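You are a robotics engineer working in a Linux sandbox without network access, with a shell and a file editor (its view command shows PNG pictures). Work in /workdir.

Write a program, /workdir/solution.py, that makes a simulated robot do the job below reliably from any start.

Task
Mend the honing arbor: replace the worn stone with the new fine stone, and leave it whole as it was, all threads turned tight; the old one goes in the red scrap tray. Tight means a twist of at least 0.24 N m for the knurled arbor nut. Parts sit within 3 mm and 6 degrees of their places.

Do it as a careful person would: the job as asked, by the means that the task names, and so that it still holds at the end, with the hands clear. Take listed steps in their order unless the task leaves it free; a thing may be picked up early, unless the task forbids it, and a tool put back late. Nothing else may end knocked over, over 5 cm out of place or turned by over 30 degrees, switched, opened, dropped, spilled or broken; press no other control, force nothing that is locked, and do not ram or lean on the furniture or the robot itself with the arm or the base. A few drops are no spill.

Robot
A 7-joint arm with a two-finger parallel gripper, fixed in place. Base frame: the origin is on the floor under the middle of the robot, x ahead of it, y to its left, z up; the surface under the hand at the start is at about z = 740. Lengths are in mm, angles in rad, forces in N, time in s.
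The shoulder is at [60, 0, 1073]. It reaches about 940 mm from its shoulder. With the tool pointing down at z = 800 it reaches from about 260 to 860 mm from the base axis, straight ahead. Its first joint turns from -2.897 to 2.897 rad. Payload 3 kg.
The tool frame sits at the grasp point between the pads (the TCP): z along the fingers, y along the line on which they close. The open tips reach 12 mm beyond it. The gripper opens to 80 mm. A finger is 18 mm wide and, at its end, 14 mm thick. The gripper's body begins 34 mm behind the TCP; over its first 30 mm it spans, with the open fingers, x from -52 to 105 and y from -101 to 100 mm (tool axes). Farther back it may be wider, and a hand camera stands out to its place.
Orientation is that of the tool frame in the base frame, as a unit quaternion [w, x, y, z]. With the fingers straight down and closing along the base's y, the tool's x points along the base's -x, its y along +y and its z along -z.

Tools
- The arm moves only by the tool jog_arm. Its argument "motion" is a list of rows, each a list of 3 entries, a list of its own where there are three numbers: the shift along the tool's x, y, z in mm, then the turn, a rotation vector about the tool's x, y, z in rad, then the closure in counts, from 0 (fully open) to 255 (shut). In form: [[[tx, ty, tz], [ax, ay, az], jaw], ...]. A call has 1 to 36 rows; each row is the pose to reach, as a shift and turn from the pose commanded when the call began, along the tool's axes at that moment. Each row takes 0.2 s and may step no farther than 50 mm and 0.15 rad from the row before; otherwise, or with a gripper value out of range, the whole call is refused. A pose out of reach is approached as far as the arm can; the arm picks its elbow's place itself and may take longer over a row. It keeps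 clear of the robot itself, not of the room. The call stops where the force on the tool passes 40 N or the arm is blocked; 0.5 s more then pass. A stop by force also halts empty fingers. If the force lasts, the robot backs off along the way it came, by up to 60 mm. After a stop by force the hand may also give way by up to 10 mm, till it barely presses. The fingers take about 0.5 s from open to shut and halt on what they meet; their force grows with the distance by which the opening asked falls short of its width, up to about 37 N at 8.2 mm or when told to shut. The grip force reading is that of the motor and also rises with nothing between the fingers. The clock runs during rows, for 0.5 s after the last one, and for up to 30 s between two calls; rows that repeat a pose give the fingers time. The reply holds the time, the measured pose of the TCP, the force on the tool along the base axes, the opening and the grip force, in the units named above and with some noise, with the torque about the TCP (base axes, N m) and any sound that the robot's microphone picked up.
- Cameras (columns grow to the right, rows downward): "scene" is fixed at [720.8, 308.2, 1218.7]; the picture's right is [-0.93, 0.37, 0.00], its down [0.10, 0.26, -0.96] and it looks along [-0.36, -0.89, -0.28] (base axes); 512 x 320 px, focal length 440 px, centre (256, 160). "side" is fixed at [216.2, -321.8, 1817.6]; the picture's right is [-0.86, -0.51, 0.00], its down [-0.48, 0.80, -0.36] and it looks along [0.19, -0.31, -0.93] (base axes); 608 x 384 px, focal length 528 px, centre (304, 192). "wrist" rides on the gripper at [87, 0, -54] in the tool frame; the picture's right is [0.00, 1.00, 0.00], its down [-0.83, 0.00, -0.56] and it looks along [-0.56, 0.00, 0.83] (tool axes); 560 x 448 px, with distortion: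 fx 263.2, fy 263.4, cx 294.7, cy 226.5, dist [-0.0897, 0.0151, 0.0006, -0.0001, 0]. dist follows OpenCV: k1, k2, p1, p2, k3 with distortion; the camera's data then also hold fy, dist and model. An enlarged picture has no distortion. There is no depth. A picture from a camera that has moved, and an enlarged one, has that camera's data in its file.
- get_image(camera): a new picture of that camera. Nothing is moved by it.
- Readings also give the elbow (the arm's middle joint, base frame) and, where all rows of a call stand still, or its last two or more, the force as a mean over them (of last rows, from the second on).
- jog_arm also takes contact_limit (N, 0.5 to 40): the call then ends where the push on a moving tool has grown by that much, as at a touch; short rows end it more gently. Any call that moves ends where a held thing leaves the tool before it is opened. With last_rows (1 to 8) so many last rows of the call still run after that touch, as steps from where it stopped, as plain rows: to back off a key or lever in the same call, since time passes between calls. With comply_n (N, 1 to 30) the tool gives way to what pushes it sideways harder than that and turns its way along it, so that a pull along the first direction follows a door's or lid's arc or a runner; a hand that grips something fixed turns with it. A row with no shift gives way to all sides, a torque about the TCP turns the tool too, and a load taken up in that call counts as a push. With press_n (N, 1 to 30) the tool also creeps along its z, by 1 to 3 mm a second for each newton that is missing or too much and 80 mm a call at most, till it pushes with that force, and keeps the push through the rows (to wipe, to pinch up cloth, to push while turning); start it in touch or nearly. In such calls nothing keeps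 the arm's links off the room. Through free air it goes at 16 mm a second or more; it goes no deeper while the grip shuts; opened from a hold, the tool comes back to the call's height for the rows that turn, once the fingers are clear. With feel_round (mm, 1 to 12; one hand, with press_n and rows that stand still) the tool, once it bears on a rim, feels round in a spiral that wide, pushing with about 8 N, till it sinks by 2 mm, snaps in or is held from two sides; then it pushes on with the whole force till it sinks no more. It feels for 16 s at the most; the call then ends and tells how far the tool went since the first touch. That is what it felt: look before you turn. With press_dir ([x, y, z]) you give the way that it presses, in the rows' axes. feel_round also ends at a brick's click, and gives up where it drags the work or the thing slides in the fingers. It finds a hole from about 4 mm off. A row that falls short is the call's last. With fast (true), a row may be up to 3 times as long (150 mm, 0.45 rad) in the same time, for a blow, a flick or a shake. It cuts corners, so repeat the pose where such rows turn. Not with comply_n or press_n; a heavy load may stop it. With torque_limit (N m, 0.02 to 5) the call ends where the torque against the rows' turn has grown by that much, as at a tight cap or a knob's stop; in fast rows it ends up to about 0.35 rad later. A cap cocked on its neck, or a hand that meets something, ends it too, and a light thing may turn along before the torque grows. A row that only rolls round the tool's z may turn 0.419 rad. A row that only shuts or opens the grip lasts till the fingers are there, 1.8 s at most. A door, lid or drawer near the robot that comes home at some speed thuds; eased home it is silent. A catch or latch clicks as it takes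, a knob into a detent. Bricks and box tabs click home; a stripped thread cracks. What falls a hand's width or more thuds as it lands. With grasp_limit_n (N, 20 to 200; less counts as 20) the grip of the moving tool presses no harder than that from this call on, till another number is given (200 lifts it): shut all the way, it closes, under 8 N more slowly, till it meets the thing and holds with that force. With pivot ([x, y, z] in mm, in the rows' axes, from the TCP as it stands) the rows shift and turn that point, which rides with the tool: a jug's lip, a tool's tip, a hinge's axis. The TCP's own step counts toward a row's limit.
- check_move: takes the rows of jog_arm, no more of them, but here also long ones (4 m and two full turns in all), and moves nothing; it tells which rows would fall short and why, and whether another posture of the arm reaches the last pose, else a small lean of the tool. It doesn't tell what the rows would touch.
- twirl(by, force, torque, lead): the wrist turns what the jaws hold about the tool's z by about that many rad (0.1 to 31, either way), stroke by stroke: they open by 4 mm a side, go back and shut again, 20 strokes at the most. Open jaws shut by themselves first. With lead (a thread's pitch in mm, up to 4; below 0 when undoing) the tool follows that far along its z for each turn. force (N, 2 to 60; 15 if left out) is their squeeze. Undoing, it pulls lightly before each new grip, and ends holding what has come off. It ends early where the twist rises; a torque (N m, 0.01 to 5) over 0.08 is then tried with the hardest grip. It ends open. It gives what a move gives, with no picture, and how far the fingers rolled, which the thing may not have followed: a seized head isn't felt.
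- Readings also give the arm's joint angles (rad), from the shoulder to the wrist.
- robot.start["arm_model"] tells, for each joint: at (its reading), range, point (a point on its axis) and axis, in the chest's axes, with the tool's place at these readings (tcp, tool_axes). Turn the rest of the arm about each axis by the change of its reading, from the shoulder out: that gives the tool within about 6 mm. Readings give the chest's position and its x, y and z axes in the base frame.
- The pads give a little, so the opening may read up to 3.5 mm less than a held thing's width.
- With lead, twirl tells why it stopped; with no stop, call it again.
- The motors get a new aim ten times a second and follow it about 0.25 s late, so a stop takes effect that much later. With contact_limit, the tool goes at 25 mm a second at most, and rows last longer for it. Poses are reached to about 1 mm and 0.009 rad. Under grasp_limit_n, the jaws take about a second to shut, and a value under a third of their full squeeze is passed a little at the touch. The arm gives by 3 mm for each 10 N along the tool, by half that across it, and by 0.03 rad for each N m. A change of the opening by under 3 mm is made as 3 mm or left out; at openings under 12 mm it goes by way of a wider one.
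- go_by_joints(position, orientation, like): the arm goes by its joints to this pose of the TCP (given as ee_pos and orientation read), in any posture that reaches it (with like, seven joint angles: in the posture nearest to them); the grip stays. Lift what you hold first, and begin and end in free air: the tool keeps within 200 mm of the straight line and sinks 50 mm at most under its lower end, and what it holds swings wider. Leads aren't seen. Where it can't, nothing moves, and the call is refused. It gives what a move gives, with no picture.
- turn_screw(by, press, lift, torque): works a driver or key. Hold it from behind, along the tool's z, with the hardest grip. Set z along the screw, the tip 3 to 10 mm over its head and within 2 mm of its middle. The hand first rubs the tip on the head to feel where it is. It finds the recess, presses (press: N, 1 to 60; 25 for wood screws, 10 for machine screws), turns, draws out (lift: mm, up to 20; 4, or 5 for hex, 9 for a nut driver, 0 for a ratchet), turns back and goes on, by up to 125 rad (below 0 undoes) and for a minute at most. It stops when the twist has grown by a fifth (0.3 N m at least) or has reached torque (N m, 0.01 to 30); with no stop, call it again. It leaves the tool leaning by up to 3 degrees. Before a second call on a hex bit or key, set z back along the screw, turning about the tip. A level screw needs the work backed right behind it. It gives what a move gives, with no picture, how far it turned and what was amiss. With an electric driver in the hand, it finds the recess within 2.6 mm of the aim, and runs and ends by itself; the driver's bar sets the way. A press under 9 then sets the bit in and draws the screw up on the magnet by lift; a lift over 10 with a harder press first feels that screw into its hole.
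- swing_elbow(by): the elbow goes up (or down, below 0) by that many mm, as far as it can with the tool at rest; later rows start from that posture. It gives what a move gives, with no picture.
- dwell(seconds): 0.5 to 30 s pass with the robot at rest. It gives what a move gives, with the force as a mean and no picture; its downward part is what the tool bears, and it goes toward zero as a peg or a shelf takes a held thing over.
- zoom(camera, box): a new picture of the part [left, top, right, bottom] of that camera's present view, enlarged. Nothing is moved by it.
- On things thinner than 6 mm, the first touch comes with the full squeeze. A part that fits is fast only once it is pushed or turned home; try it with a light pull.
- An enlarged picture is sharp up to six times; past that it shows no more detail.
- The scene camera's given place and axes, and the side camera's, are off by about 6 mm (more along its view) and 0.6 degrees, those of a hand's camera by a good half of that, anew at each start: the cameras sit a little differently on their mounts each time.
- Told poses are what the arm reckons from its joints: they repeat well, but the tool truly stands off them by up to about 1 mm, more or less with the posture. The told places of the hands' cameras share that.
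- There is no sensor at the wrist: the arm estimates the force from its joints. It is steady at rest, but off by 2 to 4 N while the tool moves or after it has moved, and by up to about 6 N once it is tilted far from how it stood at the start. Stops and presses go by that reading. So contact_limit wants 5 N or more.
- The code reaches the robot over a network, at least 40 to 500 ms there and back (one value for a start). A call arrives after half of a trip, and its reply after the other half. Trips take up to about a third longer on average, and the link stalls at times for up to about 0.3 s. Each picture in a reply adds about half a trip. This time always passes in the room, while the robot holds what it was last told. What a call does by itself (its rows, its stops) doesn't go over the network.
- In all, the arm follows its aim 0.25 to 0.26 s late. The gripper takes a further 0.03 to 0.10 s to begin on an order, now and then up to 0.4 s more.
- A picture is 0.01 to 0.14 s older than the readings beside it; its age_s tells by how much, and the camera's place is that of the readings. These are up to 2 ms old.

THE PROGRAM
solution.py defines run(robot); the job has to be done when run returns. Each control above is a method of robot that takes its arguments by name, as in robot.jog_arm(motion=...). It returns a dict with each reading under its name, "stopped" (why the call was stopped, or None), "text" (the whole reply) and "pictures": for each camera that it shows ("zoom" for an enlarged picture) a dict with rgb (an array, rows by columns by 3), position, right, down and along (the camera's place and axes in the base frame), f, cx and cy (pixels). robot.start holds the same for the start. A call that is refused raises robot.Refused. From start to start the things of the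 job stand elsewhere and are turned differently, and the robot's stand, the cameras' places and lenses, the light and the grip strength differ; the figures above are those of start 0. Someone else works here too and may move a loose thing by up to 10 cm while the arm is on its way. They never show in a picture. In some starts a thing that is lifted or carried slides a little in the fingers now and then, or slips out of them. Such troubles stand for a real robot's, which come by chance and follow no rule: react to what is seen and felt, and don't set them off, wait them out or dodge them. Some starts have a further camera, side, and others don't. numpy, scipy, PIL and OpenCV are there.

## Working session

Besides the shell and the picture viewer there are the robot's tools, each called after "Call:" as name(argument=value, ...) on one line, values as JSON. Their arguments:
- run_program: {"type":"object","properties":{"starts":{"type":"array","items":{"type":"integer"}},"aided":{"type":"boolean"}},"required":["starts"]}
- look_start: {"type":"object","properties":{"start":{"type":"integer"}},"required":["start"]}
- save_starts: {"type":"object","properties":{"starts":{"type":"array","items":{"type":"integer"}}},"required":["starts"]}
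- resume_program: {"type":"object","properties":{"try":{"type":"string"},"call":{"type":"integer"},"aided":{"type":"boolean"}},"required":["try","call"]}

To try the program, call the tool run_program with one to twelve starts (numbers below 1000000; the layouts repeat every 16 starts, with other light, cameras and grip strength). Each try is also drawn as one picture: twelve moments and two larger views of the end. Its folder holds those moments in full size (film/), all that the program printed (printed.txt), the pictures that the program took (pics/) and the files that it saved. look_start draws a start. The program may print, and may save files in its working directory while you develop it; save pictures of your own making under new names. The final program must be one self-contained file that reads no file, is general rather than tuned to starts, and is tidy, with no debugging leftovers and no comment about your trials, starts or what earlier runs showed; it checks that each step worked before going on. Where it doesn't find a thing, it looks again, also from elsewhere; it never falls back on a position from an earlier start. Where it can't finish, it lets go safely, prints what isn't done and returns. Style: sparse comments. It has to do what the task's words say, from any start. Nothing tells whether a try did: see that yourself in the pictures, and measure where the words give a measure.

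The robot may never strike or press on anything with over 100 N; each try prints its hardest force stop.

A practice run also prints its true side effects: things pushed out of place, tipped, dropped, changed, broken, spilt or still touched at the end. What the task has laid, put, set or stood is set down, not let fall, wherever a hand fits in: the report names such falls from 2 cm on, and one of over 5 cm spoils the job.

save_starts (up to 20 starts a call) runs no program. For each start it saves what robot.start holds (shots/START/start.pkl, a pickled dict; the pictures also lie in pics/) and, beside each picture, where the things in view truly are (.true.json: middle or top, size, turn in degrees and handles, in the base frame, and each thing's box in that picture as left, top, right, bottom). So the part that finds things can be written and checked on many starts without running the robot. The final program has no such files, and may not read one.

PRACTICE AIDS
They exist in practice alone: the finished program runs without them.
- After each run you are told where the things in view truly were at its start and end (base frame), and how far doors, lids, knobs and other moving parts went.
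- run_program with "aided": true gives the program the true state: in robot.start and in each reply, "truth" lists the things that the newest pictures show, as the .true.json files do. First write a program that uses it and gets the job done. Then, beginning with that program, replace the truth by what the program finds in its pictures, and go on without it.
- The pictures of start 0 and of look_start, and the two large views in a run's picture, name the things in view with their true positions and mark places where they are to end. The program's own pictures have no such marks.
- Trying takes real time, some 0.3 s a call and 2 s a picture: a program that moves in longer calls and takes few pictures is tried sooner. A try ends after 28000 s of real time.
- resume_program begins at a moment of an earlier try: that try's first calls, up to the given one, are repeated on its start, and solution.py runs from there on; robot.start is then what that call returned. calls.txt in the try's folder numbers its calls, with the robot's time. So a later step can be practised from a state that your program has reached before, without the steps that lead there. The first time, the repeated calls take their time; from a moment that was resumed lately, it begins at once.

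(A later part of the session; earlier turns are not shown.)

```bash
cd /workdir && sed -n 420,700p src/f_job.py; cat src/e_plan.py
```

```text
    def carry(self, spots):
        """Brings the held part over the best of the spots; gives the pose that sets it down, or None."""
        order, swings = grid(range(len(spots)), SWINGS).T
        spots = spots[order.astype(int)]
        poses, planner = self.put_poses(spots, swings), self.planner(gape(self.hold.part))
        costs = planner.weigh(poses, self.obstacles(above=spots[0, 2])) + order
        plan = planner.choose(poses, costs)
        print('carry', plan and (spots[plan[0]], np.degrees(poses[plan[0], 3:]), costs[:, plan[0]].round(), len(plan[1])))
        if plan is None:
            return None
        self.travel(plan[1])
        self.see_hold()
        return self.put_poses(spots, swings)[plan[0]]

    def let_go(self):
        part = self.hold.part
        self.lies[part], self.hold = self.held_lie(), None
        self.arm.grip(jaw_for(gape(part)))
        self.rise()

    def set_down(self, goal):
        """Sets the held part down at the goal; tells whether the place was free."""
        part = self.hold.part
        self.move(over(goal, self.bench))
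        if not self.move(raised(goal, goal[2] + 5), step=5, contact_limit=8):
            self.move(raised(goal, goal[2] - 4), step=1.5, contact_limit=6)
        print('set down', part.name, self.arm.tcp - goal[:3])
        if self.arm.tcp[2] > goal[2] + 8:
            self.rise()
            return False
        self.let_go()
        self.confirm(part)
        return True

    def park(self):
        """Sets the held part on a free place of the bench."""
        room = CELL * ndimage.distance_transform_edt(ndimage.binary_closing(self.bare, iterations=2))
        cells, room = self.cells[::10, ::10].reshape(-1, 3), room[::10, ::10].ravel()
        for centre, radius in [(self.tray.centre, 80), *((lie.centre, 30) for lie in self.lies.values())]:
            room = np.minimum(room, norm(cells - centre) - radius)
        costs = (norm((cells - self.arm.tcp)[:, :2]) + 8 * np.maximum(85 - room, 0)
                 + 3 * np.maximum(np.abs(self.arm.reach(cells) - 630) - 90, 0)
                 + 3 * np.maximum(180 - norm(cells - self.foot), 0))
        costs[room < 45] = np.inf
        for _ in range(6):
            spot = cells[costs.argmin()]
            goal = self.carry(spot[None]) if np.isfinite(costs.min()) else None
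            if goal is not None and self.set_down(goal):
                return
            costs[norm(cells - spot) < 70] = np.inf
        raise Blocked(f"no free place was found for the {self.hold.part.name}")

    def slide_on(self):
        """Lowers the held part over the shaft; tells whether it went down to its seat or onto the thread."""
        arm, part = self.arm, self.hold.part
        if part == NUT and abs(self.hold.lean) > 0.05:
            return False
        goal = self.carry((self.foot + UP * part.seat)[None])
        if goal is None or abs(goal[4] - self.hold.lean) > 0.02:
            return False
        top = goal[2] + SHAFT_TOP - part.seat
        home = top - 3 if part == NUT else goal[2] + 2.5
        self.settle(raised(goal, top + 5))
        self.move(raised(goal, top - 9), step=1.5, contact_limit=6)
        print('entered', part.name, arm.tcp - at_height(goal, top), arm.force)
        if arm.tcp[2] > top - 3:
            self.check_hold(arm.press(6, feel_round=3))
            print('felt round', arm.tcp - at_height(goal, top), arm.force)
        if part != NUT and arm.tcp[2] < top - 3:
            for limit in (6, 9, 12):
                self.move(raised(arm.pose, goal[2] - 3), step=2.5, contact_limit=limit)
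                print('slid', part.name, arm.tcp - goal[:3], arm.force)
                if arm.tcp[2] < home:
                    break
        if arm.tcp[2] > home:
            self.rise()
            return False
        if part == NUT:
            self.check_hold(arm.press(5))
            arm.roll(min(1.5, arm.roll_room(1)), press_n=5, pivot=self.hold.centre.tolist())
        self.let_go()
        lie = self.see_on_shaft(part)
        if lie is None:
            del self.lies[part]
            raise Mishap(f"the {part.name} is not on the shaft")
        self.lies[part] = lie
        if part != NUT and self.over_seat(part, lie) > 3:
            raise Mishap(f"the {part.name} is not down on its seat")
        return True

    def deliver(self, part, target, put):
        """Fetches a part for a target lie, taking it anew from the bench until put succeeds."""
        grasps, _, costs = self.grasps(part, target)
        leans = np.unique(grasps[costs.min(0) < costs.min() + 15, 1])
        print('deliver', part.name, np.degrees(leans))
        if not len(leans):
            raise Blocked(f"the hand can't reach the place for the {part.name}")
        for _ in range(5):
            if self.hold is None:
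                self.pick(part, leans)
            if LEANS[0] - 0.02 < self.hold.lean < LEANS[-1] + 0.06 and put():
                return
            self.park()
        raise Mishap(f"the {part.name} did not go into its place")

    # ---- the nut

    def release_nut(self):
        self.hold = None
        self.arm.grip(jaw_for(2 * NUT.radius + 14))

    def regrip_nut(self, way):
        """Takes the nut anew, wound back for a long turn that way; gives its height over its seat."""
        arm = self.arm
        self.release_nut()
        arm.roll(-way * arm.roll_room(-way), step=0.41)
        lie = self.see_on_shaft(NUT)
        if lie is None:
            self.lies.pop(NUT, None)
            raise Mishap("the nut is not on the shaft")
        self.lies[NUT] = lie
        self.move(grasp_poses(arm, NUT, lie, arm.pose[3:4], UPRIGHT)[0], step=5)
        arm.grip(SHUT)
        self.note_hold(NUT, lie)
        self.check_hold(None)
        return self.over_seat(NUT, lie)

    def unscrew(self):
        arm = self.arm
        for _ in range(16):
            height = self.regrip_nut(-1)
            self.check_hold(arm.roll(-arm.roll_room(-1), PITCH, bound=True))
            if height > 7:
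                here = arm.pose
                self.move(raised(here, here[2] + 5), step=1, contact_limit=5)
                print('pull', arm.tcp - here[:3], arm.force)
                if arm.tcp[2] > here[2] + 3.5:
                    return
                self.move(here)
        raise Mishap("the nut did not come off")

    def screw_on(self):
        """Puts the nut on and runs it down to the sleeve."""
        arm, heights = self.arm, [np.inf] * 4
        self.put_on(NUT)
        while heights[-1] > 1.2:
            heights.append(self.regrip_nut(1))
            if heights[-1] < 0.6:
                break
            if heights[-1] > heights[-5] - 1:
                raise Mishap("the nut does not run down its thread")
            stopped = arm.roll(arm.roll_room(1), PITCH, bound=True, torque_limit=0.3)
            print('stroke', round(heights[-1], 2), stopped)
            self.check_hold(stopped)
        self.release_nut()

    def twists(self, count):
        """The twist felt after each of so many small turns."""
        readings = []
        for _ in range(count):
            self.check_hold(self.arm.roll(NUDGE, bound=True))
            readings.append(self.arm.twist)
        print('twist', np.array(readings))
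        return np.array(readings)

    def tighten(self):
        """Turns the nut till the pads skid on its knurl, and weighs the twist against that of the empty hand."""
        arm = self.arm
        if self.hold or not self.on_shaft(self.locate(NUT)):
            self.screw_on()
        self.approach(NUT, UPRIGHT)
        height = self.regrip_nut(1)
        self.check_hold(arm.roll(arm.roll_room(1) - 16 * NUDGE, PITCH / 3, step=2 * NUDGE, bound=True))
        loaded = self.twists(16)
        self.release_nut()
        arm.roll(-14 * NUDGE)
        twist = np.convolve(loaded, np.ones(3) / 3, "valid").max() - self.twists(10).mean()
        print('The twist', round(twist, 2), round(height, 2))
        self.rise()
        if twist < TIGHT + TWIST_DOUBT or height > 2:
            raise Mishap("the nut is not tight on its seat")

    # ---- the steps

    def take_off(self, part):
        if self.hold is None and self.on_shaft(self.locate(part)):
            self.pick(part, UPRIGHT)
        if self.hold:
            self.park()

    def scrapped(self):
        """Looks whether the worn stone lies in the tray."""
        def inside(lie):
            return self.tray.holds(lie.centre, WORN.radius - 5) and lie.flat

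        view, lie = self.survey(), self.locate(WORN)
        if self.on_shaft(lie):
            return False
        print('scrapped?', self.tray.sides @ (lie.centre - self.tray.centre), view.share("red", lie.centre + circle(20, WORN.height / 2, 24)))
        if not inside(lie) or view.share("red", lie.centre + circle(20, WORN.height / 2, 24)) > 0.4:
            self.confirm(WORN)
        return inside(self.lies[WORN])

    def lay_in_tray(self):
        middle = at_height(self.tray.centre, self.bench + TRAY_FLOOR)
        goal = self.carry(middle + grid([0, -1, 1], [0, -1, 1]) * (self.tray.halves - 47) @ self.tray.sides)
        if goal is None:
            return False
        share = self.arm.look().share("red", self.tray.border(8, 4) - UP * 8)
        print('tray red', share)
        if share < 0.4:
            raise Mishap("the tray is no longer where it was seen")
        return self.set_down(goal)

    def scrap(self):
        if self.hold:
            self.park()
        if not self.scrapped() or self.slipped == WORN:
            self.slipped = None
            target = Lie(at_height(self.tray.centre, self.bench + TRAY_FLOOR + WORN.height / 2), UP)
            self.deliver(WORN, target, self.lay_in_tray)
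            if not self.scrapped():
                raise Mishap("the worn stone does not lie in the tray")

    def put_on(self, part):
        self.deliver(part, self.seat(part), self.slide_on)

    def recover(self):
        """Frees the hand of all but what it has lifted, and takes it up."""
        if self.hold and self.hold.part in self.lies:
            self.hold = None
        if self.hold is None:
            self.arm.grip(jaw_for(self.arm.opening + 20))
        if self.foot is not None:
            self.rise()

    def insist(self, step, *arguments):
        mishaps = []
        while len(mishaps) < 8:
            try:
                if mishaps:
                    print(f"Trying again, since {mishaps[-1]}.")
                    self.recover()
                    if isinstance(mishaps[-1], Blocked) and len(mishaps) > 1 and self.foot is not None:
                        self.change_posture()
                return step(*arguments)
            except (Mishap, self.robot.Refused) as mishap:
                mishaps.append(mishap)
        raise Trouble(mishaps[-1])

    def withdraw(self):
        self.recover()
        if self.hold:
            self.park()


def run(robot):
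    job = Job(robot)
    steps = [("find the arbor", job.measure_arbor), ("look over the bench", job.survey),
             ("find the fine stone", job.locate, FINE)]
    steps += [(f"take off the {part.name}", job.take_off, part) for part in (NUT, SLEEVE, FLANGE)]
    steps += [("lay the worn stone in the scrap tray", job.scrap)]
    steps += [(f"put on the {part.name}", job.put_on, part) for part in (FINE, FLANGE, SLEEVE)]
    steps += [("screw on the nut", job.screw_on), ("tighten the nut", job.tighten),
              ("see that the worn stone is still in the tray", job.scrap)]
    while steps:
        try:
            job.insist(*steps[0][1:])
        except Trouble as trouble:
            print(f"Stopped, since {trouble}. Not done: {'; '.join(step[0] for step in steps)}.")
            with suppress(Trouble):
                job.insist(job.withdraw)
            return
        steps.pop(0)
    print("Done.")
# ---------------------------------------------------------------- planning

SWINGS = np.radians(np.arange(30, -286, -15))
LEANS = np.radians([-24, -16, -9, -4, 0, 4, 9, 16, 23, 30, 36, 42, 45])
HOOK_SWINGS = np.radians(np.arange(30, -321, -5))
HOOK_LEANS = np.radians([-30, -23, 23, 30, 37, 44, 51, 58])
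LOOKOUT, CARRY = 340.0, 212.0  # heights of the hand over the bench
HOVER = 50.0
MARGIN = 2.0


def balls(points, radius):
    return np.column_stack([points, np.full(len(points), radius)])


def part_balls(part, lie):
    half = part.height / 2
    return balls(lie.centre + circle(part.radius - 0.7 * half, 0, 14) @ lie.axes.T, half + 2)


def gape(part):
    return 2 * part.radius + 20


def hand_depth(leans):
    """How far the leaning hand reaches below the TCP."""
    boxes, leans = hand_boxes(0), np.reshape(leans, (-1, 1, 1))
    return (boxes[:, 1:, 2] * np.cos(leans) - boxes[:, :, 0] * np.sin(leans)).max((1, 2))


def grasp_poses(arm, part, lie, swings, leans, shallow=0):
    """Poses that put the pads on a part's wall: down to its floor, or shallow, on its upper near side."""
    floor = lie.centre[2] - depth(part, lie.tilt)
    points = lie.centre - 0.17 * part.radius * np.sin(leans)[:, None] * heading(arm.azimuth(lie.centre) + swings)
    points -= np.outer(shallow, 4 * arm.outward(lie.centre))
    points[:, 2] = np.maximum(floor + hand_depth(leans) + 1.4 + shallow * (part.height - 10), lie.centre[2])
    return np.column_stack([points, swings, leans])


def poses_with(arm, offsets, points, swings, leans):
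    """Poses that bring the offsets, given in the tool frame, to the points."""
    poses = np.column_stack([np.broadcast_to(points, (len(swings), 3)), swings, np.broadcast_to(leans, len(swings))])
    for _ in range(3):
        poses[:, :3] = points - (arm.axes_of(poses) @ offsets[..., None])[..., 0]
    return poses


def over(goals, bench):
    """The poses from which goals are reached straight down; at the arbor these lie over the shaft."""
    z = goals[..., 2]
    return raised(goals, np.where(z > bench + SPACER.seat, np.maximum(z, bench + CARRY), z + HOVER))


class Planner:
    """Weighs goals for the hand, and ways to them, against obstacles given as balls."""

    def __init__(self, arm, bench, obstacles, opening, load=0.0):
        self.arm, self.bench, self.obstacles, self.opening, self.load = arm, bench, obstacles, opening, load

    def ways(self, goals):
        """Three ways to each goal: straight, over the arbor, and that with the hand upright between."""
        def high(p):
            return raised(p, np.maximum(p[:, 2], self.bench + CARRY))

        def upright(p):
            p = high(p) * [1, 1, 1, 1, 0]
            p[:, :3] -= self.arm.outward(p) * np.maximum(self.arm.reach(p) - 740, 0)[:, None]
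            return p

        start = np.tile(self.arm.pose, (len(goals), 1))
        return [np.array(way) for way in ([start, goals], [start, high(start), high(goals), goals],
                                          [start, high(start), upright(start), upright(goals), high(goals), goals])]

    def trace(self, way, step):
        """The arm's postures along ways, and the most by which it falls short on each."""
        postures, worst = [np.tile(self.arm.joints, (way.shape[1], 1))], 0
        for a, b in zip(way, way[1:]):
            for poses in np.linspace(a, b, int(norm((b - a) * [1, 1, 1, 150, 200]).max() / step) + 2)[1:]:
                joints, short = self.arm.follow(postures[-1], poses)
                postures.append(joints)
                worst = np.maximum(worst, short)
        return np.array(postures), worst

    def weigh(self, goals, near):
        """For each way and goal a cost, infinite where the hand can't come down clear of the near obstacles."""
        arm, hovers, costs = self.arm, over(goals, self.bench), []
        near = near[norm(near[:, :2] - goals[:, :2].mean(0)) < 400]
        for way in self.ways(hovers):
            postures, worst = self.trace(way, 60)
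            joints, gaps = postures[-1], np.where(worst < 3, 25.0, 0.0)
            for poses in np.linspace(hovers, goals, 3):
                joints, short = arm.follow(joints, poses, rounds=6)
                gaps[short > 0.5] = 0
                free = gaps >= MARGIN
                if free.any():
                    gaps[free] = np.minimum(gaps[free], arm.clearance(joints[free], self.opening, near, self.bench))
            slack = np.minimum(joints - arm.limits[:, 0], arm.limits[:, 1] - joints).min(1)
            strain = np.maximum(0.25 - slack, 0) + np.maximum(0.9 - joints[:, 3], 0)
            effort = 2 * np.abs(joints[:, 4]) + np.abs(goals[:, 3] - arm.pose[3]) + len(way) / 2
            costs.append(np.where(gaps >= MARGIN, 30 * strain + effort - gaps, np.inf))
        return np.array(costs)

    def choose(self, goals, costs):
        """The cheapest goal that has a clear way: its index and the poses up to the one over it, or None."""
        ways = self.ways(over(goals, self.bench))
        for kind, index in zip(*np.unravel_index(np.argsort(costs, None)[:90], costs.shape)):
            if np.isinf(costs[kind, index]):
                break
            postures, worst = self.trace(ways[kind][:, [index]], 15)
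            opening = max(self.opening, self.arm.opening)
            gaps = self.arm.clearance(postures[:, 0], opening, self.obstacles, self.bench, self.load)
            if worst[0] < 2 and gaps[-1] > 0 and gaps.min() >= min(10, gaps[0] - 1, gaps[-1] - 1):
                return index, ways[kind][1:, index]
        return None
```

```bash
cd /workdir && cat src/b_view.py src/c_find.py; cat t28.py; cat build.sh; cat resume_head.py; cat devlog.py
```

```text
# ---------------------------------------------------------------- pictures

class View:
    """A picture with its camera; mount is a correction of the camera's place and axes."""

    def __init__(self, picture, mount=np.zeros(6), hand=None, wood_tone=None):
        self.rgb = np.asarray(picture["rgb"], np.float32)
        self.size = np.array(self.rgb.shape[1::-1])
        self.told_eye = np.array(picture["position"], float)
        self.told_axes = np.column_stack([picture[k] for k in ("right", "down", "along")])
        self.focal = np.array([picture["f"], picture.get("fy", picture["f"])])
        self.centre = np.array([picture["cx"], picture["cy"]]) - 0.5
        self.dist = picture.get("dist")
        self.hand = hand
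        self.wood_tone = wood_tone
        self.gradients = {}
        self.masks = None
        self.remount(mount)

    def remount(self, mount):
        self.eye = self.told_eye + self.told_axes @ mount[:3]
        self.axes = self.told_axes @ turn(mount[3:])

    def project(self, points):
        local = (points - self.eye) @ self.axes
        xy = local[..., :2] / np.maximum(local[..., 2:], 1.0)
        r2 = (xy ** 2).sum(-1)
        if self.dist is not None:
            k1, k2, p1, p2, k3 = self.dist
            x, y = xy[..., 0], xy[..., 1]
            gain = 1 + r2 * (k1 + r2 * (k2 + r2 * k3))
            xy = np.stack([x * gain + 2 * p1 * x * y + p2 * (r2 + 2 * x * x),
                           y * gain + 2 * p2 * x * y + p1 * (r2 + 2 * y * y)], -1)
        behind = (local[..., 2] < 1) | (r2 > 4)
        return np.where(behind[..., None], -1e4, xy * self.focal + self.centre)

    def shows(self, points):
        """Which points fall in the picture and are not behind the robot's own hand."""
        uv = self.project(points)
        shown = ((uv > 2) & (uv < self.size - 3)).all(-1)
        if self.hand is None:
            return shown
        tcp, axes, opening = self.hand
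        eye = (self.eye - tcp) @ axes
        ray = (points - self.eye) @ axes + 1e-9
        for low, high in hand_boxes(opening)[:7]:
            a, b = (low - 1.5 - eye) / ray, (high + 1.5 - eye) / ray
            enter, leave = np.minimum(a, b).max(-1), np.maximum(a, b).min(-1)
            shown &= (enter > leave) | (enter > 1) | (leave < 0)
        return shown

    def sample(self, image, uv):
        cols = np.clip(np.rint(uv[..., 0]), 0, self.size[0] - 1).astype(int)
        rows = np.clip(np.rint(uv[..., 1]), 0, self.size[1] - 1).astype(int)
        return image[rows, cols]

    def scale(self, point):
        """Pixels per mm at the point."""
        return self.focal[0] / ((point - self.eye) @ self.axes[:, 2])

    def tone(self):
        """The colour of the bench's wood, against which faint colours are judged."""
        if self.wood_tone is None:
            wood = self.mask("wood")
            self.wood_tone = np.median(self.rgb[wood | ~wood.any()], 0) + 4
        return self.wood_tone

    def mask(self, name):
        if self.masks is None:
            smooth = cv2.GaussianBlur(self.rgb, (0, 0), 0.8) + 4
            r, g, b = np.moveaxis(smooth, -1, 0)
            self.masks = masks = {
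                "blue": (b > 1.25 * r) & (b > 1.08 * g),
                "green": (g > 1.08 * r) & (g > 1.02 * b),
                "red": (r > 1.75 * g) & (r > 1.75 * b),
                "wood": (r > 1.2 * b) & (g > 1.09 * b) & (r > g) & (r < 1.52 * g) & (r > 49),
            }
            r, g, b = np.moveaxis(smooth / self.tone(), -1, 0)
            masks["bare"] = (np.abs(r / g - 1) < 0.1) & (np.abs(b / g - 0.95) < 0.19) & (g > 0.45)
            masks["pale"] = (b > 1.13 * g) & (b < 1.6 * g) & (r < g) & (g > 0.7)
            masks["pink"] = (b > 1.18 * g) & (r > 1.04 * g) & (r < 1.4 * g) & (g > 0.45)
            masks["thing"] = ~(masks["bare"] | masks["blue"] | masks["red"])
        return self.masks[name]

    def has(self, colour, points):
        return self.sample(self.mask(colour), self.project(points)) & self.shows(points)

    def share(self, colour, points):
        """The share of the visible points (last axis) that have the named colour."""
        seen = self.shows(points)
        hits = self.sample(self.mask(colour), self.project(points)) & seen
        return hits.sum(-1) / (seen.sum(-1) + 1)

    def contrast(self, uv, normals, blur, exact=False):
        """The colour change per pixel across the given directions."""
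        if blur not in self.gradients:
            image = cv2.GaussianBlur(16 * np.sqrt(self.rgb + 8), (0, 0), blur)
            self.gradients[blur] = [cv2.Sobel(image, cv2.CV_32F, *d) / 8 for d in ((1, 0), (0, 1))]
        if exact:
            where = uv.astype(np.float32)
            gx, gy = (cv2.remap(g, where, None, cv2.INTER_CUBIC) for g in self.gradients[blur])
        else:
            gx, gy = (self.sample(g, uv) for g in self.gradients[blur])
        return norm(gx * normals[..., :1] + gy * normals[..., 1:])


def hand_boxes(opening):
    """Corners of boxes round the fingers, the palm and what stands out from it, in the tool frame."""
    h = opening / 2
    boxes = []
    for x, y0, y1, z0, z1 in ((9, 0, 14.5, -7, 12), (10, 7, 21, -17, -7), (10.5, 11, 27, -34, -17)):
        boxes += [((-x, h + y0, z0), (x, h + y1, z1)), ((-x, -h - y1, z0), (x, -h - y0, z1))]
    boxes += [((-18, -104, -126), (18, 101, -34)), ((-52, -17, -80), (-30, 17, -37)),
              ((-32, -100, -130), (32, 100, -62)), ((-38, -86, -146), (38, 0, -112)),
              ((30, -12, -85), (72, 12, -58)), ((72, -13, -73), (106, 13, -37))]
    return np.array(boxes, float)


class Shape:
    """The edges of round parts stacked on one axis."""

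    def __init__(self, stack, shaft=False):
        self.rings, self.walls, self.solids = [], [], []
        for part, z in stack:
            r, c, top = part.radius, part.chamfer, z + part.height
            neck, under = part.collar[0], z + part.collar[1]
            self.rings += [(r - c, top, 1.0), (r, top - c, 0.4), (r, under + c, 0.5), (r - c, under, 1.0)]
            self.rings += [(mark, face, 1.0) for mark in part.marks for face in (z, top)]
            self.walls.append((r, under + c, top - c))
            self.solids += [(r, under + c, top - c), (r - c, under, top)]
            if neck:
                self.rings.append((neck, z, 0.7))
                self.walls.append((neck, z, under + c))
                self.solids.append(self.walls[-1])
        if shaft:
            self.rings += [(5.0, SHAFT_TOP, 2.0), (8.0, SHAFT_TOP - 22, 1.0)]
            self.walls += [(8.0, 70.0, SHAFT_TOP - 22), (5.9, SHAFT_TOP - 18, SHAFT_TOP - 1.5)]
            self.solids += self.walls[-2:]

    def hides(self, eye, points):
        ray = eye - points
        flat = (ray[..., :2] ** 2).sum(-1) + 1e-9
        nearest = -(points[..., :2] * ray[..., :2]).sum(-1) / flat
        hidden = np.zeros(nearest.shape, bool)
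        for r, z0, z1 in self.solids:
            a, b = ((z - points[..., 2]) / (ray[..., 2] + 1e-9) for z in (z0 + 0.1, z1 - 0.1))
            first, last = np.maximum(np.minimum(a, b), 0), np.minimum(np.maximum(a, b), 1)
            t = np.minimum(np.maximum(nearest, first), last)
            hidden |= (first < last) & (norm((points + t[..., None] * ray)[..., :2]) < r - 0.15)
        return hidden

    def edges(self, view, place, axes=np.eye(3), gap=1.5):
        """Visible edge points in the shape's frame, their normals in the picture and weights."""
        eye = (view.eye - place) @ axes
        rows = []
        for r, z, weight in self.rings:
            points = circle(r, z, max(12, int(2 * np.pi * r / gap)))
            rows.append((points, np.cross(UP, points) / r, np.full(len(points), weight)))
        for r, z0, z1 in self.walls:
            if norm(eye[:2]) > 1.2 * r:
                zs = np.arange(z0 + 1, z1, gap)
                for side in (-1, 1):
                    angle = np.arctan2(eye[1], eye[0]) + side * np.arccos(r / norm(eye[:2]))
                    rows.append((heading(angle) * r + np.outer(zs, UP), np.tile(UP, (len(zs), 1)),
                                 np.full(len(zs), 0.5)))
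        points, tangents, weights = (np.concatenate(column) for column in zip(*rows))
        world = place + points @ axes.T
        keep = ~self.hides(eye, points) & view.shows(world)
        along = view.project(world + 0.1 * tangents @ axes.T) - view.project(world)
        normals = along[:, ::-1] * [1, -1] / (norm(along)[:, None] + 1e-12)
        return points[keep], normals[keep], weights[keep]


def loose_shape(part):
    return Shape([(part, -part.height / 2)])


def arbor_shape(parts):
    return Shape([(part, part.seat) for part in (COARSE, SPACER, *parts)], shaft=True)


def strength(contrast, half):
    return contrast ** 2 / (contrast ** 2 + half ** 2)


def edge_score(view, uv, normals, blur):
    across = view.contrast(uv, normals, blur)
    along = view.contrast(uv, normals[..., ::-1] * [1, -1], blur)
    return np.log1p(blur * np.maximum(across - along, 0) / 2)


def sweep(view, shape, place, shifts, axes=np.eye(3), blur=2.0):
    """The shifted place at which the shape's edges match the picture best, and its score."""
    points, normals, weights = shape.edges(view, place, axes, gap=3.0)
    if len(points) < 12:
        return place, 0.0
    uv = view.project(place + shifts[:, None] + points @ axes.T)
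    scores = edge_score(view, uv, normals, blur) @ weights / weights.sum()
    return place + shifts[scores.argmax()], scores.max()


def fit_edges(views, shape, pose_of, spread, widths=(4, 4, 3, 3, 2, 2, 1.4, 1, 1)):
    """Fits parameters x, with the given prior spread, so that the shape at pose_of(x, i)
    lies on the edges of view i. Gives x and, for each view, the share of edges found."""
    spread = np.asarray(spread, float)
    x = np.zeros(len(spread))
    offsets = span(8, 0.5)
    for width in widths:
        lhs, rhs, found = np.diag(spread ** -2), -x / spread ** 2, []
        for i, view in enumerate(views):
            points, normals, weights = shape.edges(view, *pose_of(x, i))
            if len(points) < 12:
                found.append(0.0)
                continue

            def pixels(values):
                place, axes = pose_of(values, i)
                return view.project(place + points @ axes.T)

            moved = [pixels(x + step) for step in np.diag(spread * 1e-3)]
            uv = pixels(x)
            slope = np.stack([((m - uv) * normals).sum(1) for m in moved], 1) / (spread * 1e-3)
            c = view.contrast(uv[:, None] + offsets[:, None] * normals[:, None],
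                              normals[:, None], 1.0, exact=True)
            before, here, after = c[:, :-2], c[:, 1:-1], c[:, 2:]
            peak = (here > before) & (here >= after)
            where = offsets[1:-1] + peak * 0.25 * (after - before) / np.maximum(2 * here - before - after, 1e-6)
            votes = peak * strength(here, 3.5) * np.exp(-0.5 * (where / width) ** 2)
            miss = where[np.arange(len(votes)), votes.argmax(1)]
            trust = weights * votes.max(1)
            lhs += 0.3 * slope.T @ (slope * trust[:, None])
            rhs += 0.3 * slope.T @ (miss * trust)
            found.append(trust.sum() / weights.sum())
        x = x + np.linalg.solve(lhs, rhs)
    return x, np.array(found)


# ---------------------------------------------------------------- finding things

def arbor_likeness(view, feet):
    """How much the picture looks like the arbor standing on each foot point, from 0 to 1."""
    front = (view.eye - feet) * [1, 1, 0]
    front = (front / (norm(front)[:, None] + 1e-6))[:, None]
    left = np.cross(UP, front)

    def share(name, radius, z, angles):
        a = np.radians(angles)[:, None]
        return view.share(name, feet[:, None] + radius * (np.cos(a) * front + np.sin(a) * left) + z * UP)

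    plate = share("blue", 45, 13, [-130, -100, -70, -40, 0, 40, 70, 100, 130])
    stone = share("green", 28, 80, [-50, -25, 0, 25, 50])
    bench = share("wood", 108, 0, [-120, -90, -60, -30, 0, 30, 60, 90, 120])
    return np.cbrt(plate * stone * bench)


def spot_arbor(views):
    """The arbor's rough foot point, or None."""
    def best(feet):
        scores = np.array([arbor_likeness(view, feet) for view in views])
        total = (scores ** 3).sum(0)
        top = feet[total.argmax()]
        near = (total >= 0.85 * total.max()) & (norm(feet - top) < 40)
        return feet[near].mean(0), scores[:, total.argmax()].max()

    feet = grid(span(1000, 9), span(1000, 9), [NOMINAL_BENCH])
    feet = feet[(norm(feet[:, :2]) > 300) & (norm(feet[:, :2]) < 1000)]
    foot, _ = best(feet)
    foot, score = best(foot + grid(span(30, 2), span(30, 2), [0]))
    return foot if score > 0.55 else None


def calibrate(views, foot):
    """The wrist camera's mount and the arbor's foot, from views of the whole arbor from several sides."""
    shape = arbor_shape([WORN, FLANGE, SLEEVE, NUT])
    spread = np.array([4.0] * 3 + [0.007] * 3 + [20, 20, 0.05])
    rows, seen = [np.diag(1 / spread)], [np.zeros(9)]
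    for view in views:
        view.remount(np.zeros(6))
        ray = foot + UP * NUT.seat - view.eye
        frame = np.array([view.axes[:, 0], np.cross(ray, view.axes[:, 0]), ray])
        frame /= norm(frame)[:, None]
        place, _ = sweep(view, shape, foot, grid(span(21, 1.5), span(21, 1.5), span(12, 6)) @ frame, blur=3.0)
        place, _ = sweep(view, shape, place, grid(span(2, 0.4), span(2, 0.4), span(8, 2)) @ frame)
        effect = np.hstack([-view.axes, -np.cross(view.axes.T, ray).T, np.eye(3)])
        weight = frame / np.array([[0.7], [0.7], [4.0]])
        rows.append(weight @ effect)
        seen.append(weight @ (place - foot))
    rough = np.linalg.lstsq(np.vstack(rows), np.concatenate(seen), rcond=None)[0]

    def pose_of(x, i):
        views[i].remount(rough[:6] + x[:6])
        return foot + rough[6:] + x[6:9] + x[9 + 3 * i:12 + 3 * i], np.eye(3)

    x, found = fit_edges(views, shape, pose_of, [*spread, *[0.2] * 3 * len(views)])
    return rough[:6] + x[:6], foot + rough[6:] + x[6:9], found


CELL = 2.5


def cells_round(middle, reach=500.0):
    ticks = span(reach, CELL)
    return (middle + grid(ticks, ticks, [0])).reshape(len(ticks), len(ticks), 3)


def patches(cells, marked, smallest, largest):
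    """The cells of each marked patch whose area is in the range, largest first."""
    labels, _ = ndimage.label(ndimage.binary_opening(ndimage.binary_closing(marked), np.ones((2, 2))))
    areas = np.bincount(labels.ravel()) * CELL ** 2
    return [cells[labels == i] for i in np.argsort(-areas) if i > 0 and smallest < areas[i] < largest]


def find_box(view, colour, height, cells):
    """The top of the largest low box of a colour that stands on the cells, or None."""
    marked = view.has(colour, cells) & view.has(colour, cells + UP * height)
    for patch in patches(cells, marked, 4000, 30000):
        (x, y), size, angle = cv2.minAreaRect(patch[:, :2].astype(np.float32))
        if min(size) > 100 and max(size) > 125:
            return Rectangle(np.array([x, y, patch[0, 2] + height]), heading(np.radians([angle, angle + 90])),
                             np.array(size) / 2)
    return None


def find_card(view, cells, facing):
    """The face of the instruction card, which leans back from about the given way, or None."""
    def card_at(centre, angle):
        back = heading(angle)
        sides = np.array([np.cross(UP, back), back * np.cos(CARD_SLOPE) + UP * np.sin(CARD_SLOPE)])
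        return Rectangle(centre, sides, CARD_HALVES)

    def likeness(card, shifts, band):
        inside, outside = (view.share("pale", shifts[:, None] + card.border(3 * band, margin))
                           for margin in (band, -band))
        return inside - outside

    pale = patches(cells, view.has("pale", cells), 8000, np.inf)
    if not pale:
        return None
    centre, angle = pale[0].mean(0) + UP * CARD_HALVES[1] * np.sin(CARD_SLOPE), facing
    for step, angle_step in ((30, 0.16), (12, 0.06), (5, 0.02)):
        shifts = grid(span(5 * step, step), span(5 * step, step), [0])
        angles = angle + span(6 * angle_step, angle_step)
        scores = np.array([likeness(card_at(centre, a), shifts, 1.3 * step) for a in angles])
        i, j = np.unravel_index(scores.argmax(), scores.shape)
        centre, angle = centre + shifts[j], angles[i]
    return card_at(centre, angle)


def peaks(cells, scores, least, radius):
    """The cells where the scores peak, the highest first."""
    found = (scores > least) & (scores == ndimage.maximum_filter(scores, int(2 * radius / CELL)))
    return cells[found][np.argsort(-scores[found])]


def blob_scores(marked, radius):
    """For each cell, how much the marked cells gather in a spot of about that radius round it."""
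    narrow, wide = (cv2.GaussianBlur(marked.astype(np.float32), (0, 0), k * radius / CELL) for k in (0.6, 1.3))
    return narrow - wide


def ring_scores(view, cells, radii):
    """For each cell, how plainly circles of all these radii are seen round it."""
    uv, shown = view.project(cells), view.shows(cells)
    scores = np.zeros((len(radii), *shown.shape))
    for out in circle(1, 0, 24)[:12]:
        along = view.project(cells + np.cross(UP, out)) - uv
        along /= norm(along)[..., None] + 1e-9
        edge = edge_score(view, uv, along[..., ::-1] * [1, -1], 1.0) * shown
        for score, radius in zip(scores, radii):
            score += sum(ndimage.shift(edge, side * radius * out[:2] / CELL, order=1) for side in (-1, 1)) / 24
    return scores.prod(0) ** (1 / len(radii))


def looks_like(view, part, lie):
    """Whether the lie is well in view and has the part's colours: the stones differ in nothing else."""
    body = lie.centre + np.vstack([circle(k * part.radius, 0, 24) for k in (0.4, 0.75, 0.9)]) @ lie.axes.T
    if part in (WORN, FINE) and (view.share("pink", body) > 0.18) != (part == FINE):
        return False
    return view.shows(body).mean() > 0.55 and (lie.flat or view.share("red", body) + view.share("blue", body) < 0.45)


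def match(view, part, guesses, reach, spread):
    """Finds a part near one of the guessed lies; gives its lie and the share of its edges seen.

    The rows of reach span the shifts to try; spread is the doubt left in the middle and the axis."""
    def refine(start):
        def lie_of(x):
            return Lie(start.centre + x[:3], start.axes @ turn([x[3], x[4], 0]) @ UP)

        x, found = fit_edges([view], shape, lambda x, _: (lie_of(x).centre, lie_of(x).axes), spread)
        return lie_of(x), found[0]

    def merit(fit):
        lie, found = fit
        return (found - 0.25) * shape.edges(view, lie.centre, lie.axes)[2].sum()

    shape = loose_shape(part)
    step = max(4 / view.scale(guesses[0].centre), 0.7)
    blur = 0.7 * step * view.scale(guesses[0].centre)
    shifts = grid(*(span(1, step / length) for length in norm(reach))) @ reach
    swept = [sweep(view, shape, guess.centre, shifts, guess.axes, blur) for guess in guesses]
    best = np.argsort([-score for _, score in swept])[:3]
    starts = [guesses[0], *(Lie(swept[i][0], guesses[i].axis) for i in best)]
    return max(map(refine, starts), key=merit)


from dev import *
R=[]
for d in glob.glob('shots/*'):
    s=int(d[6:]); st=ld(d+'/start.pkl'); a=Arm(FakeRobot(st)); f=np.array(truth(s)['worn stone']['centre'])
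    P=a.forward(a.joints[None])[0][0]; u=(P[5]-P[3])*[1,1,0]; u/=norm(u); m=np.array([-162,171,0])-P[3]
    R.append((s,a.azimuth(a.tcp),a.azimuth(f),np.cross(UP,u)@m,u@m,*a.tcp,*a.joints[[0,1,2,6]],len(st['pictures'])))
R=np.array(R); R=R[np.argsort(-R[:,1])]; print(R[:14]); print(R[-3:]); print(len(R),np.abs(R[:,1]-R[:,2]).max(),R[:,-1].min())
cd /workdir; cat src/*.py > solution.py; [ "$1" = final ] || cat devlog.py >> solution.py; python3 -m py_compile solution.py; wc -l solution.py


def revive(robot, folder, jaw):
    import pickle
    L = pickle.load(open(f'/workdir/runs/{folder}/log.pkl', 'rb')); S = pickle.load(open(f'/workdir/runs/{folder}/state.pkl', 'rb'))
    first = dict(L[0][2]); first['pictures'] = {c: dict(p, rgb=cv2.imdecode(p['rgb'], 1)) for c, p in first['pictures'].items()}
    class R:
        start = first; Refused = robot.Refused; last = robot.start
        def __getattr__(self, n):
            def call(**kw):
                o = R.last = getattr(robot, n)(**kw)
                o2 = {k: v for k, v in o.items() if k != 'pictures'}
                o2['pictures'] = {c: dict(p, rgb=cv2.imencode('.png', p['rgb'])[1]) for c, p in o.get('pictures', {}).items()}
                LOG.append((n, kw, o2))
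                st = o.get('stopped')
                if st and 'as much as' not in st: print('STOP', st[:90])
                return o
            return call
    import builtins
    LOG.append(L[0]); notes = open('notes.txt', 'w'); pickle.dump(S, open('state.pkl', 'wb'))
    def say(*a):
        builtins.print(f'[{len(LOG) - 1}|0]', *a, file=notes, flush=True)
    globals()['print'] = say
    job = Job(R()); arm = job.arm
    arm.take(robot.start); arm.aim = (arm.tcp, arm.axes); arm.jaw = jaw
    arm.mount, arm.wood_tone, job.foot = S['mount'], S['tone'], S['foot']
    for k in ('plate', 'tray', 'card'): setattr(job, k, Rectangle(**S[k]))
    job.cells = cells_round(job.foot); job.bare = np.zeros(job.cells.shape[:2], bool)
    np.set_printoptions(precision=2, suppress=True, linewidth=200)
    return job


LOG = []
TRUE = {'nut': 'knurled arbor nut', 'sleeve': 'clamping sleeve', 'flange': 'wheel flange', 'worn stone': 'worn stone', 'fine stone': 'fine stone'}
def true(job, part):
    return [(t['centre'], t['tilt']) for t in job.robot.last.get('truth') or [] if t['name'] == TRUE[part.name] and t['centre'][2] != 805]
def run(robot):
    import pickle, traceback
    try: trial(robot)
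    except Exception: print('CRASH', traceback.format_exc())
    finally: pickle.dump(LOG, open('log.pkl', 'wb'))


_run = run
def run(robot):
    import pickle, os, time, builtins
    log = []
    notes = open('notes.txt', 'w')
    def keep(name, kw, o):
        o2 = {k: v for k, v in o.items() if k != 'pictures'}
        o2['pictures'] = {c: dict(p, rgb=cv2.imencode('.png', p['rgb'])[1]) for c, p in o.get('pictures', {}).items()}
        log.append((name, kw, o2))
        st = o.get('stopped')
        if st and 'as much as' not in st: print('STOP', st[:150])
        snd = [l for l in o.get('text', '').splitlines() if l.startswith(('sound', 'heard'))]
        if snd: print('SOUND', snd)
    class Proxy:
        start = robot.start
        Refused = robot.Refused
        def __getattr__(self, name):
            def call(**kw):
                o = getattr(robot, name)(**kw)
                keep(name, kw, o)
                return o
            return call
    def say(*a):
        t = [o['time'] for _, _, o in log if o.get('time') is not None][-1]
        builtins.print(f'[{len(log) - 1}|{t:.0f}]', *a, file=notes, flush=True)
        if str(a[0])[:2] in ('Tr', 'St', 'Do', 'Th'): builtins.print(f'[{len(log) - 1}]', *a)
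    globals()['print'] = say
    keep('start', {}, robot.start)
    np.set_printoptions(precision=2, suppress=True, linewidth=200)
    jobs = []
    init = Job.__init__
    def spy(self, r):
        init(self, r); jobs.append(self)
    Job.__init__ = spy
    try:
        _run(Proxy())
    except Exception as e:
        import traceback
        traceback.print_exc(file=notes); notes.flush(); builtins.print('CRASH', repr(e)[:200])
    finally:
        pickle.dump(log, open('log.pkl', 'wb'))
        j = jobs[0]
        pickle.dump(dict(mount=j.arm.mount, tone=j.arm.wood_tone, foot=j.foot, lens=j.arm.lens_offset,
                         **{k: vars(getattr(j, k)) for k in ('plate', 'tray', 'card') if getattr(j, k)}), open('state.pkl', 'wb'))
```

```bash
cd /workdir && cat dev.py | head -80; for s in 30 31 29; do echo == $s; tail -12 runs/032_start$s/notes.txt | cut -c1-250; done; python3 t28.py
```

```text
import glob,pickle,json,sys
exec(''.join(open(f).read() for f in sorted(glob.glob('/workdir/src/*.py'))))
def qR(q): return Rotation.from_quat([q[1],q[2],q[3],q[0]]).as_matrix()
def ld(f): return pickle.load(open(f,'rb'))
def truth(s):
    th={}
    for k in (s,s%16,s%16+16):
      for f in glob.glob(f'/workdir/shots/{k}/pics/*.true.json'):
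        for t in json.load(open(f))['things']: th[t['name']]=t
    return th
def canvas(v,sc=2): return cv2.resize(v.rgb[:,:,::-1].astype(np.uint8),None,fx=sc,fy=sc,interpolation=cv2.INTER_CUBIC)
def dots(im,v,P,col=(0,255,0),sc=2,r=1):
    for u in v.project(np.asarray(P,float).reshape(-1,3)): cv2.circle(im,tuple(int(round(k)) for k in ((u+.5)*sc-.5)*16),16*r,col,-1,cv2.LINE_AA,4)
def tile(ims,n,out='/workdir/v/a.png',sc=1):
    ims=[cv2.resize(i,None,fx=sc,fy=sc,interpolation=cv2.INTER_AREA) for i in ims]
    H=max(i.shape[0] for i in ims);W=max(i.shape[1] for i in ims);R=(len(ims)+n-1)//n
    M=np.zeros((R*H,n*W,3),np.uint8)
    for k,i in enumerate(ims): M[k//n*H:k//n*H+i.shape[0],k%n*W:k%n*W+i.shape[1]]=i
    cv2.imwrite(out,M)
np.set_printoptions(precision=2,suppress=True,linewidth=170)
def ldlog(run,s='*'):
    L=ld(glob.glob(f'/workdir/runs/{run:03d}_start{s}/log.pkl')[0])
    hand=None
    for n,kw,o in L:
        if 'ee_pos' in o: hand=(np.array(o['ee_pos']),qR(o['orientation']),o['grip_width'])
        o['hand']=hand
    return L
def lview(L,i,m=np.zeros(6),cam=None,tone=1.0):
    o=L[i][2]; cam=cam or list(o['pictures'])[0]; p=o['pictures'][cam]
    w=cam=='wrist' or L[i][1].get('camera')=='wrist'
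    return View(dict(p,rgb=cv2.imdecode(p['rgb'],1)),m if w else np.zeros(6),o['hand'] if w else None,tone)
def startof(run): return int(glob.glob(f'/workdir/runs/{run:03d}_*')[0].split('start')[1])
class FakeRobot:
    def __init__(s,start): s.start=start

S8=[1,2,3,4,5,7,9,10,12,14,15,16]
CARDS={1:(819,734,-37),2:(782,754,-34),3:(788,760,-58),4:(795,788,-32),5:(273,1008,0),7:(1119,-149,-99),9:(828,772,-52),10:(531,-852,-140),12:(1026,-158,-104),14:(897,677,-37),15:(1065,-111,-100),0:(588,-827,-127)}
class Run:
    def __init__(s,run,st):
        s.L=ldlog(run,st); s.S=ld(f'/workdir/runs/{run:03d}_start{st}/state.pkl'); s.foot=s.S['foot']
    def view(s,i):
        o=s.L[i][2]; p=list(o['pictures'].values())[0]; ax=np.column_stack([p[k] for k in ('right','down','along')])
        return View(dict(p,rgb=cv2.imdecode(p['rgb'],1),position=o['hand'][0]+ax@s.S['lens']),s.S['mount'],o['hand'],s.S['tone'])
    def track(s,name,a=0,b=None,all=False):
        last=None
        for i,(n,kw,o) in list(enumerate(s.L))[a:b]:
            t=[t for t in o.get('truth') or [] if t['name']==name]
            cur=(t[-1]['centre'],t[-1].get('tilt')) if t else None
            if all or (t and (last is None or norm(np.array(cur[0])-last[0])>3)):
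                print(i,n,o.get('time'),o['hand'][0],o['hand'][2],cur,(o.get('stopped') or '')[:60]); last=cur or last
def outline(im,v,part,lie,col=(0,255,0),sc=1):
    P,_,_=loose_shape(part).edges(v,lie.centre,lie.axes); dots(im,v,lie.centre+P@lie.axes.T,col,sc)
def jobof(r):
    first=dict(r.L[0][2]); first['pictures']={c:dict(p,rgb=cv2.imdecode(p['rgb'],1)) for c,p in first['pictures'].items()}
    job=Job(FakeRobot(first)); job.foot=r.foot; job.arm.mount=r.S['mount']; job.arm.wood_tone=r.S['tone']
    for k in ('plate','tray','card'):
        if k in r.S: setattr(job,k,Rectangle(**r.S[k]))
    return job
PARTS={'knurled arbor nut':NUT,'clamping sleeve':SLEEVE,'wheel flange':FLANGE,'worn stone':WORN,'fine stone':FINE}
== 30
[349|660] on shaft? nut [ 0.25 -0.1   1.55] 0.8
[352|668] stroke 1.55 None
[356|674] on shaft? nut [ 0.16 -0.26  0.01] 0.81
[359|679] grasp nut [15.  0.  0.] [-19. -18. -17.] 1 22
[362|682] on shaft? nut [ 0.05 -0.29  0.04] 0.76
[366|686] on shaft? nut [ 0.12 -0.17  0.13] 0.75
[369|695] STOP stopped in row 16: the force on the tool passed its limit at 40 N (the readings are from after the stop); the commanded pose is now the measured one
[386|715] twist [0.2  0.25 0.14 0.4  0.62 0.5  0.27 0.24 0.16 0.38 0.1  0.45 0.27 0.22 0.07 0.28]
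[398|729] twist [-0.05 -0.1   0.01 -0.06  0.01 -0.01 -0.03 -0.1   0.03 -0.03]
[398|729] The twist 0.54 0.13
[402|737] scrapped? [-0.44  0.55] 0.0
[402|737] Done.
== 31
[365|669] on shaft? nut [0.23 0.06 1.44] 0.73
[368|678] stroke 1.44 None
[372|684] on shaft? nut [ 0.05 -0.04  0.27] 0.77
[375|689] grasp nut [15.  0.  0.] [-19. -18. -17.] 1 22
[378|692] on shaft? nut [-0.34 -0.06  0.26] 0.7
[382|696] on shaft? nut [0.   0.14 0.39] 0.68
[385|706] STOP stopped in row 19: the force on the tool passed its limit at 40 N (the readings are from after the stop); the commanded pose is now the measured one
[402|725] twist [ 0.13  0.19  0.38  0.55  0.44  0.33  0.19  0.12  0.52  0.52  0.35 -0.05  0.24  0.02  0.34  0.59]
[414|740] twist [-0.01  0.    0.04  0.09  0.07  0.1   0.1   0.03  0.08  0.12]
[414|740] The twist 0.4 0.39
[418|748] scrapped? [ 0.35 -0.2 ] 0.0
[418|748] Done.
== 29
[369|566] stroke 2.79 None
[373|571] on shaft? nut [-0.05 -0.26  1.54] 0.81
[376|579] stroke 1.54 None
[380|585] on shaft? nut [ 0.06 -0.11  0.15] 0.79
[383|589] grasp nut [15.  0.  0.] [-20. -19. -18.] 1 22
[386|591] on shaft? nut [-0.36 -0.    0.18] 0.77
[390|595] on shaft? nut [-0.18 -0.31  0.04] 0.82
[409|618] twist [ 0.41  0.42  0.17  0.03  0.22  0.24  0.43  0.58  0.38  0.31  0.19 -0.19  0.38  0.48  0.51  0.12]
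[421|628] twist [-0.07 -0.01 -0.16 -0.2  -0.04 -0.04 -0.16 -0.02 -0.26 -0.1 ]
[421|628] The twist 0.57 0.04
[426|640] scrapped? [-0.43 -0.09] 0.0
[426|640] Done.
[[ 264.      2.22    1.37    7.46  307.4  -196.4   340.1  1112.9     1.15   -0.69    0.89    1.76    3.  ]
 [ 149.      2.2     1.37   15.03  291.78 -202.    357.1  1164.7     1.15   -0.61    0.84    1.81    3.  ]
 [  40.      2.16    1.37    2.76  281.51 -183.7   367.   1087.8     0.93   -0.75    1.04    1.62    3.  ]
 [  53.      2.15    1.37   21.39  283.18 -179.9   369.   1122.9     1.05   -0.65    0.92    1.71    3.  ]
 [  72.      2.13    1.37   31.82  281.36 -171.8   372.6  1123.6     1.08   -0.62    0.88    1.72    3.  ]
 [  21.      2.11    1.37   30.76  272.36 -168.4   379.8  1197.2     0.98   -0.65    0.85    1.69    3.  ]
 [ 216.      2.08    1.37  109.83  153.   -223.6   511.2  1167.8     2.18    0.07   -0.11    2.07    3.  ]
 [ 277.      2.05    1.37  109.79  180.33 -194.5   484.6  1118.3     1.19   -0.05    0.85    2.02    3.  ]
 [ 104.      2.      1.37  120.39  221.54 -148.7   455.1  1149.4     1.68   -0.2     0.29    1.96    3.  ]
 [ 232.      2.      1.37  120.95  214.51 -150.7   461.   1145.9     1.66   -0.18    0.32    1.95    3.  ]
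 [  69.      1.92    1.37  136.2   252.32  -95.1   427.4  1149.6     1.63   -0.34    0.26    1.84    3.  ]
 [ 197.      1.87    1.37  119.39  188.07  -86.3   477.3  1146.      0.93   -0.3     0.85    1.68    3.  ]
 [  22.      1.84    0.92  131.24  250.91  -53.2   406.1  1096.2     1.27   -0.47    0.52    1.64    3.  ]
 [  85.      1.84    1.37  125.24  173.76  -72.9   489.9  1139.1     0.83   -0.28    0.92    1.65    3.  ]]
[[  42.     -1.57   -1.14 -217.5  -127.8    59.8  -431.6  1133.7    -1.54   -0.39   -0.03   -1.56    3.  ]
 [  43.     -1.62   -1.14 -226.29 -150.84   37.9  -459.2  1102.7    -1.59   -0.29   -0.03   -1.61    3.  ]
 [  27.     -1.86   -1.14 -258.16 -150.27  -86.5  -496.9  1096.     -1.78   -0.11   -0.08   -1.85    3.  ]]
80 0.9621632099365158 3.0
```

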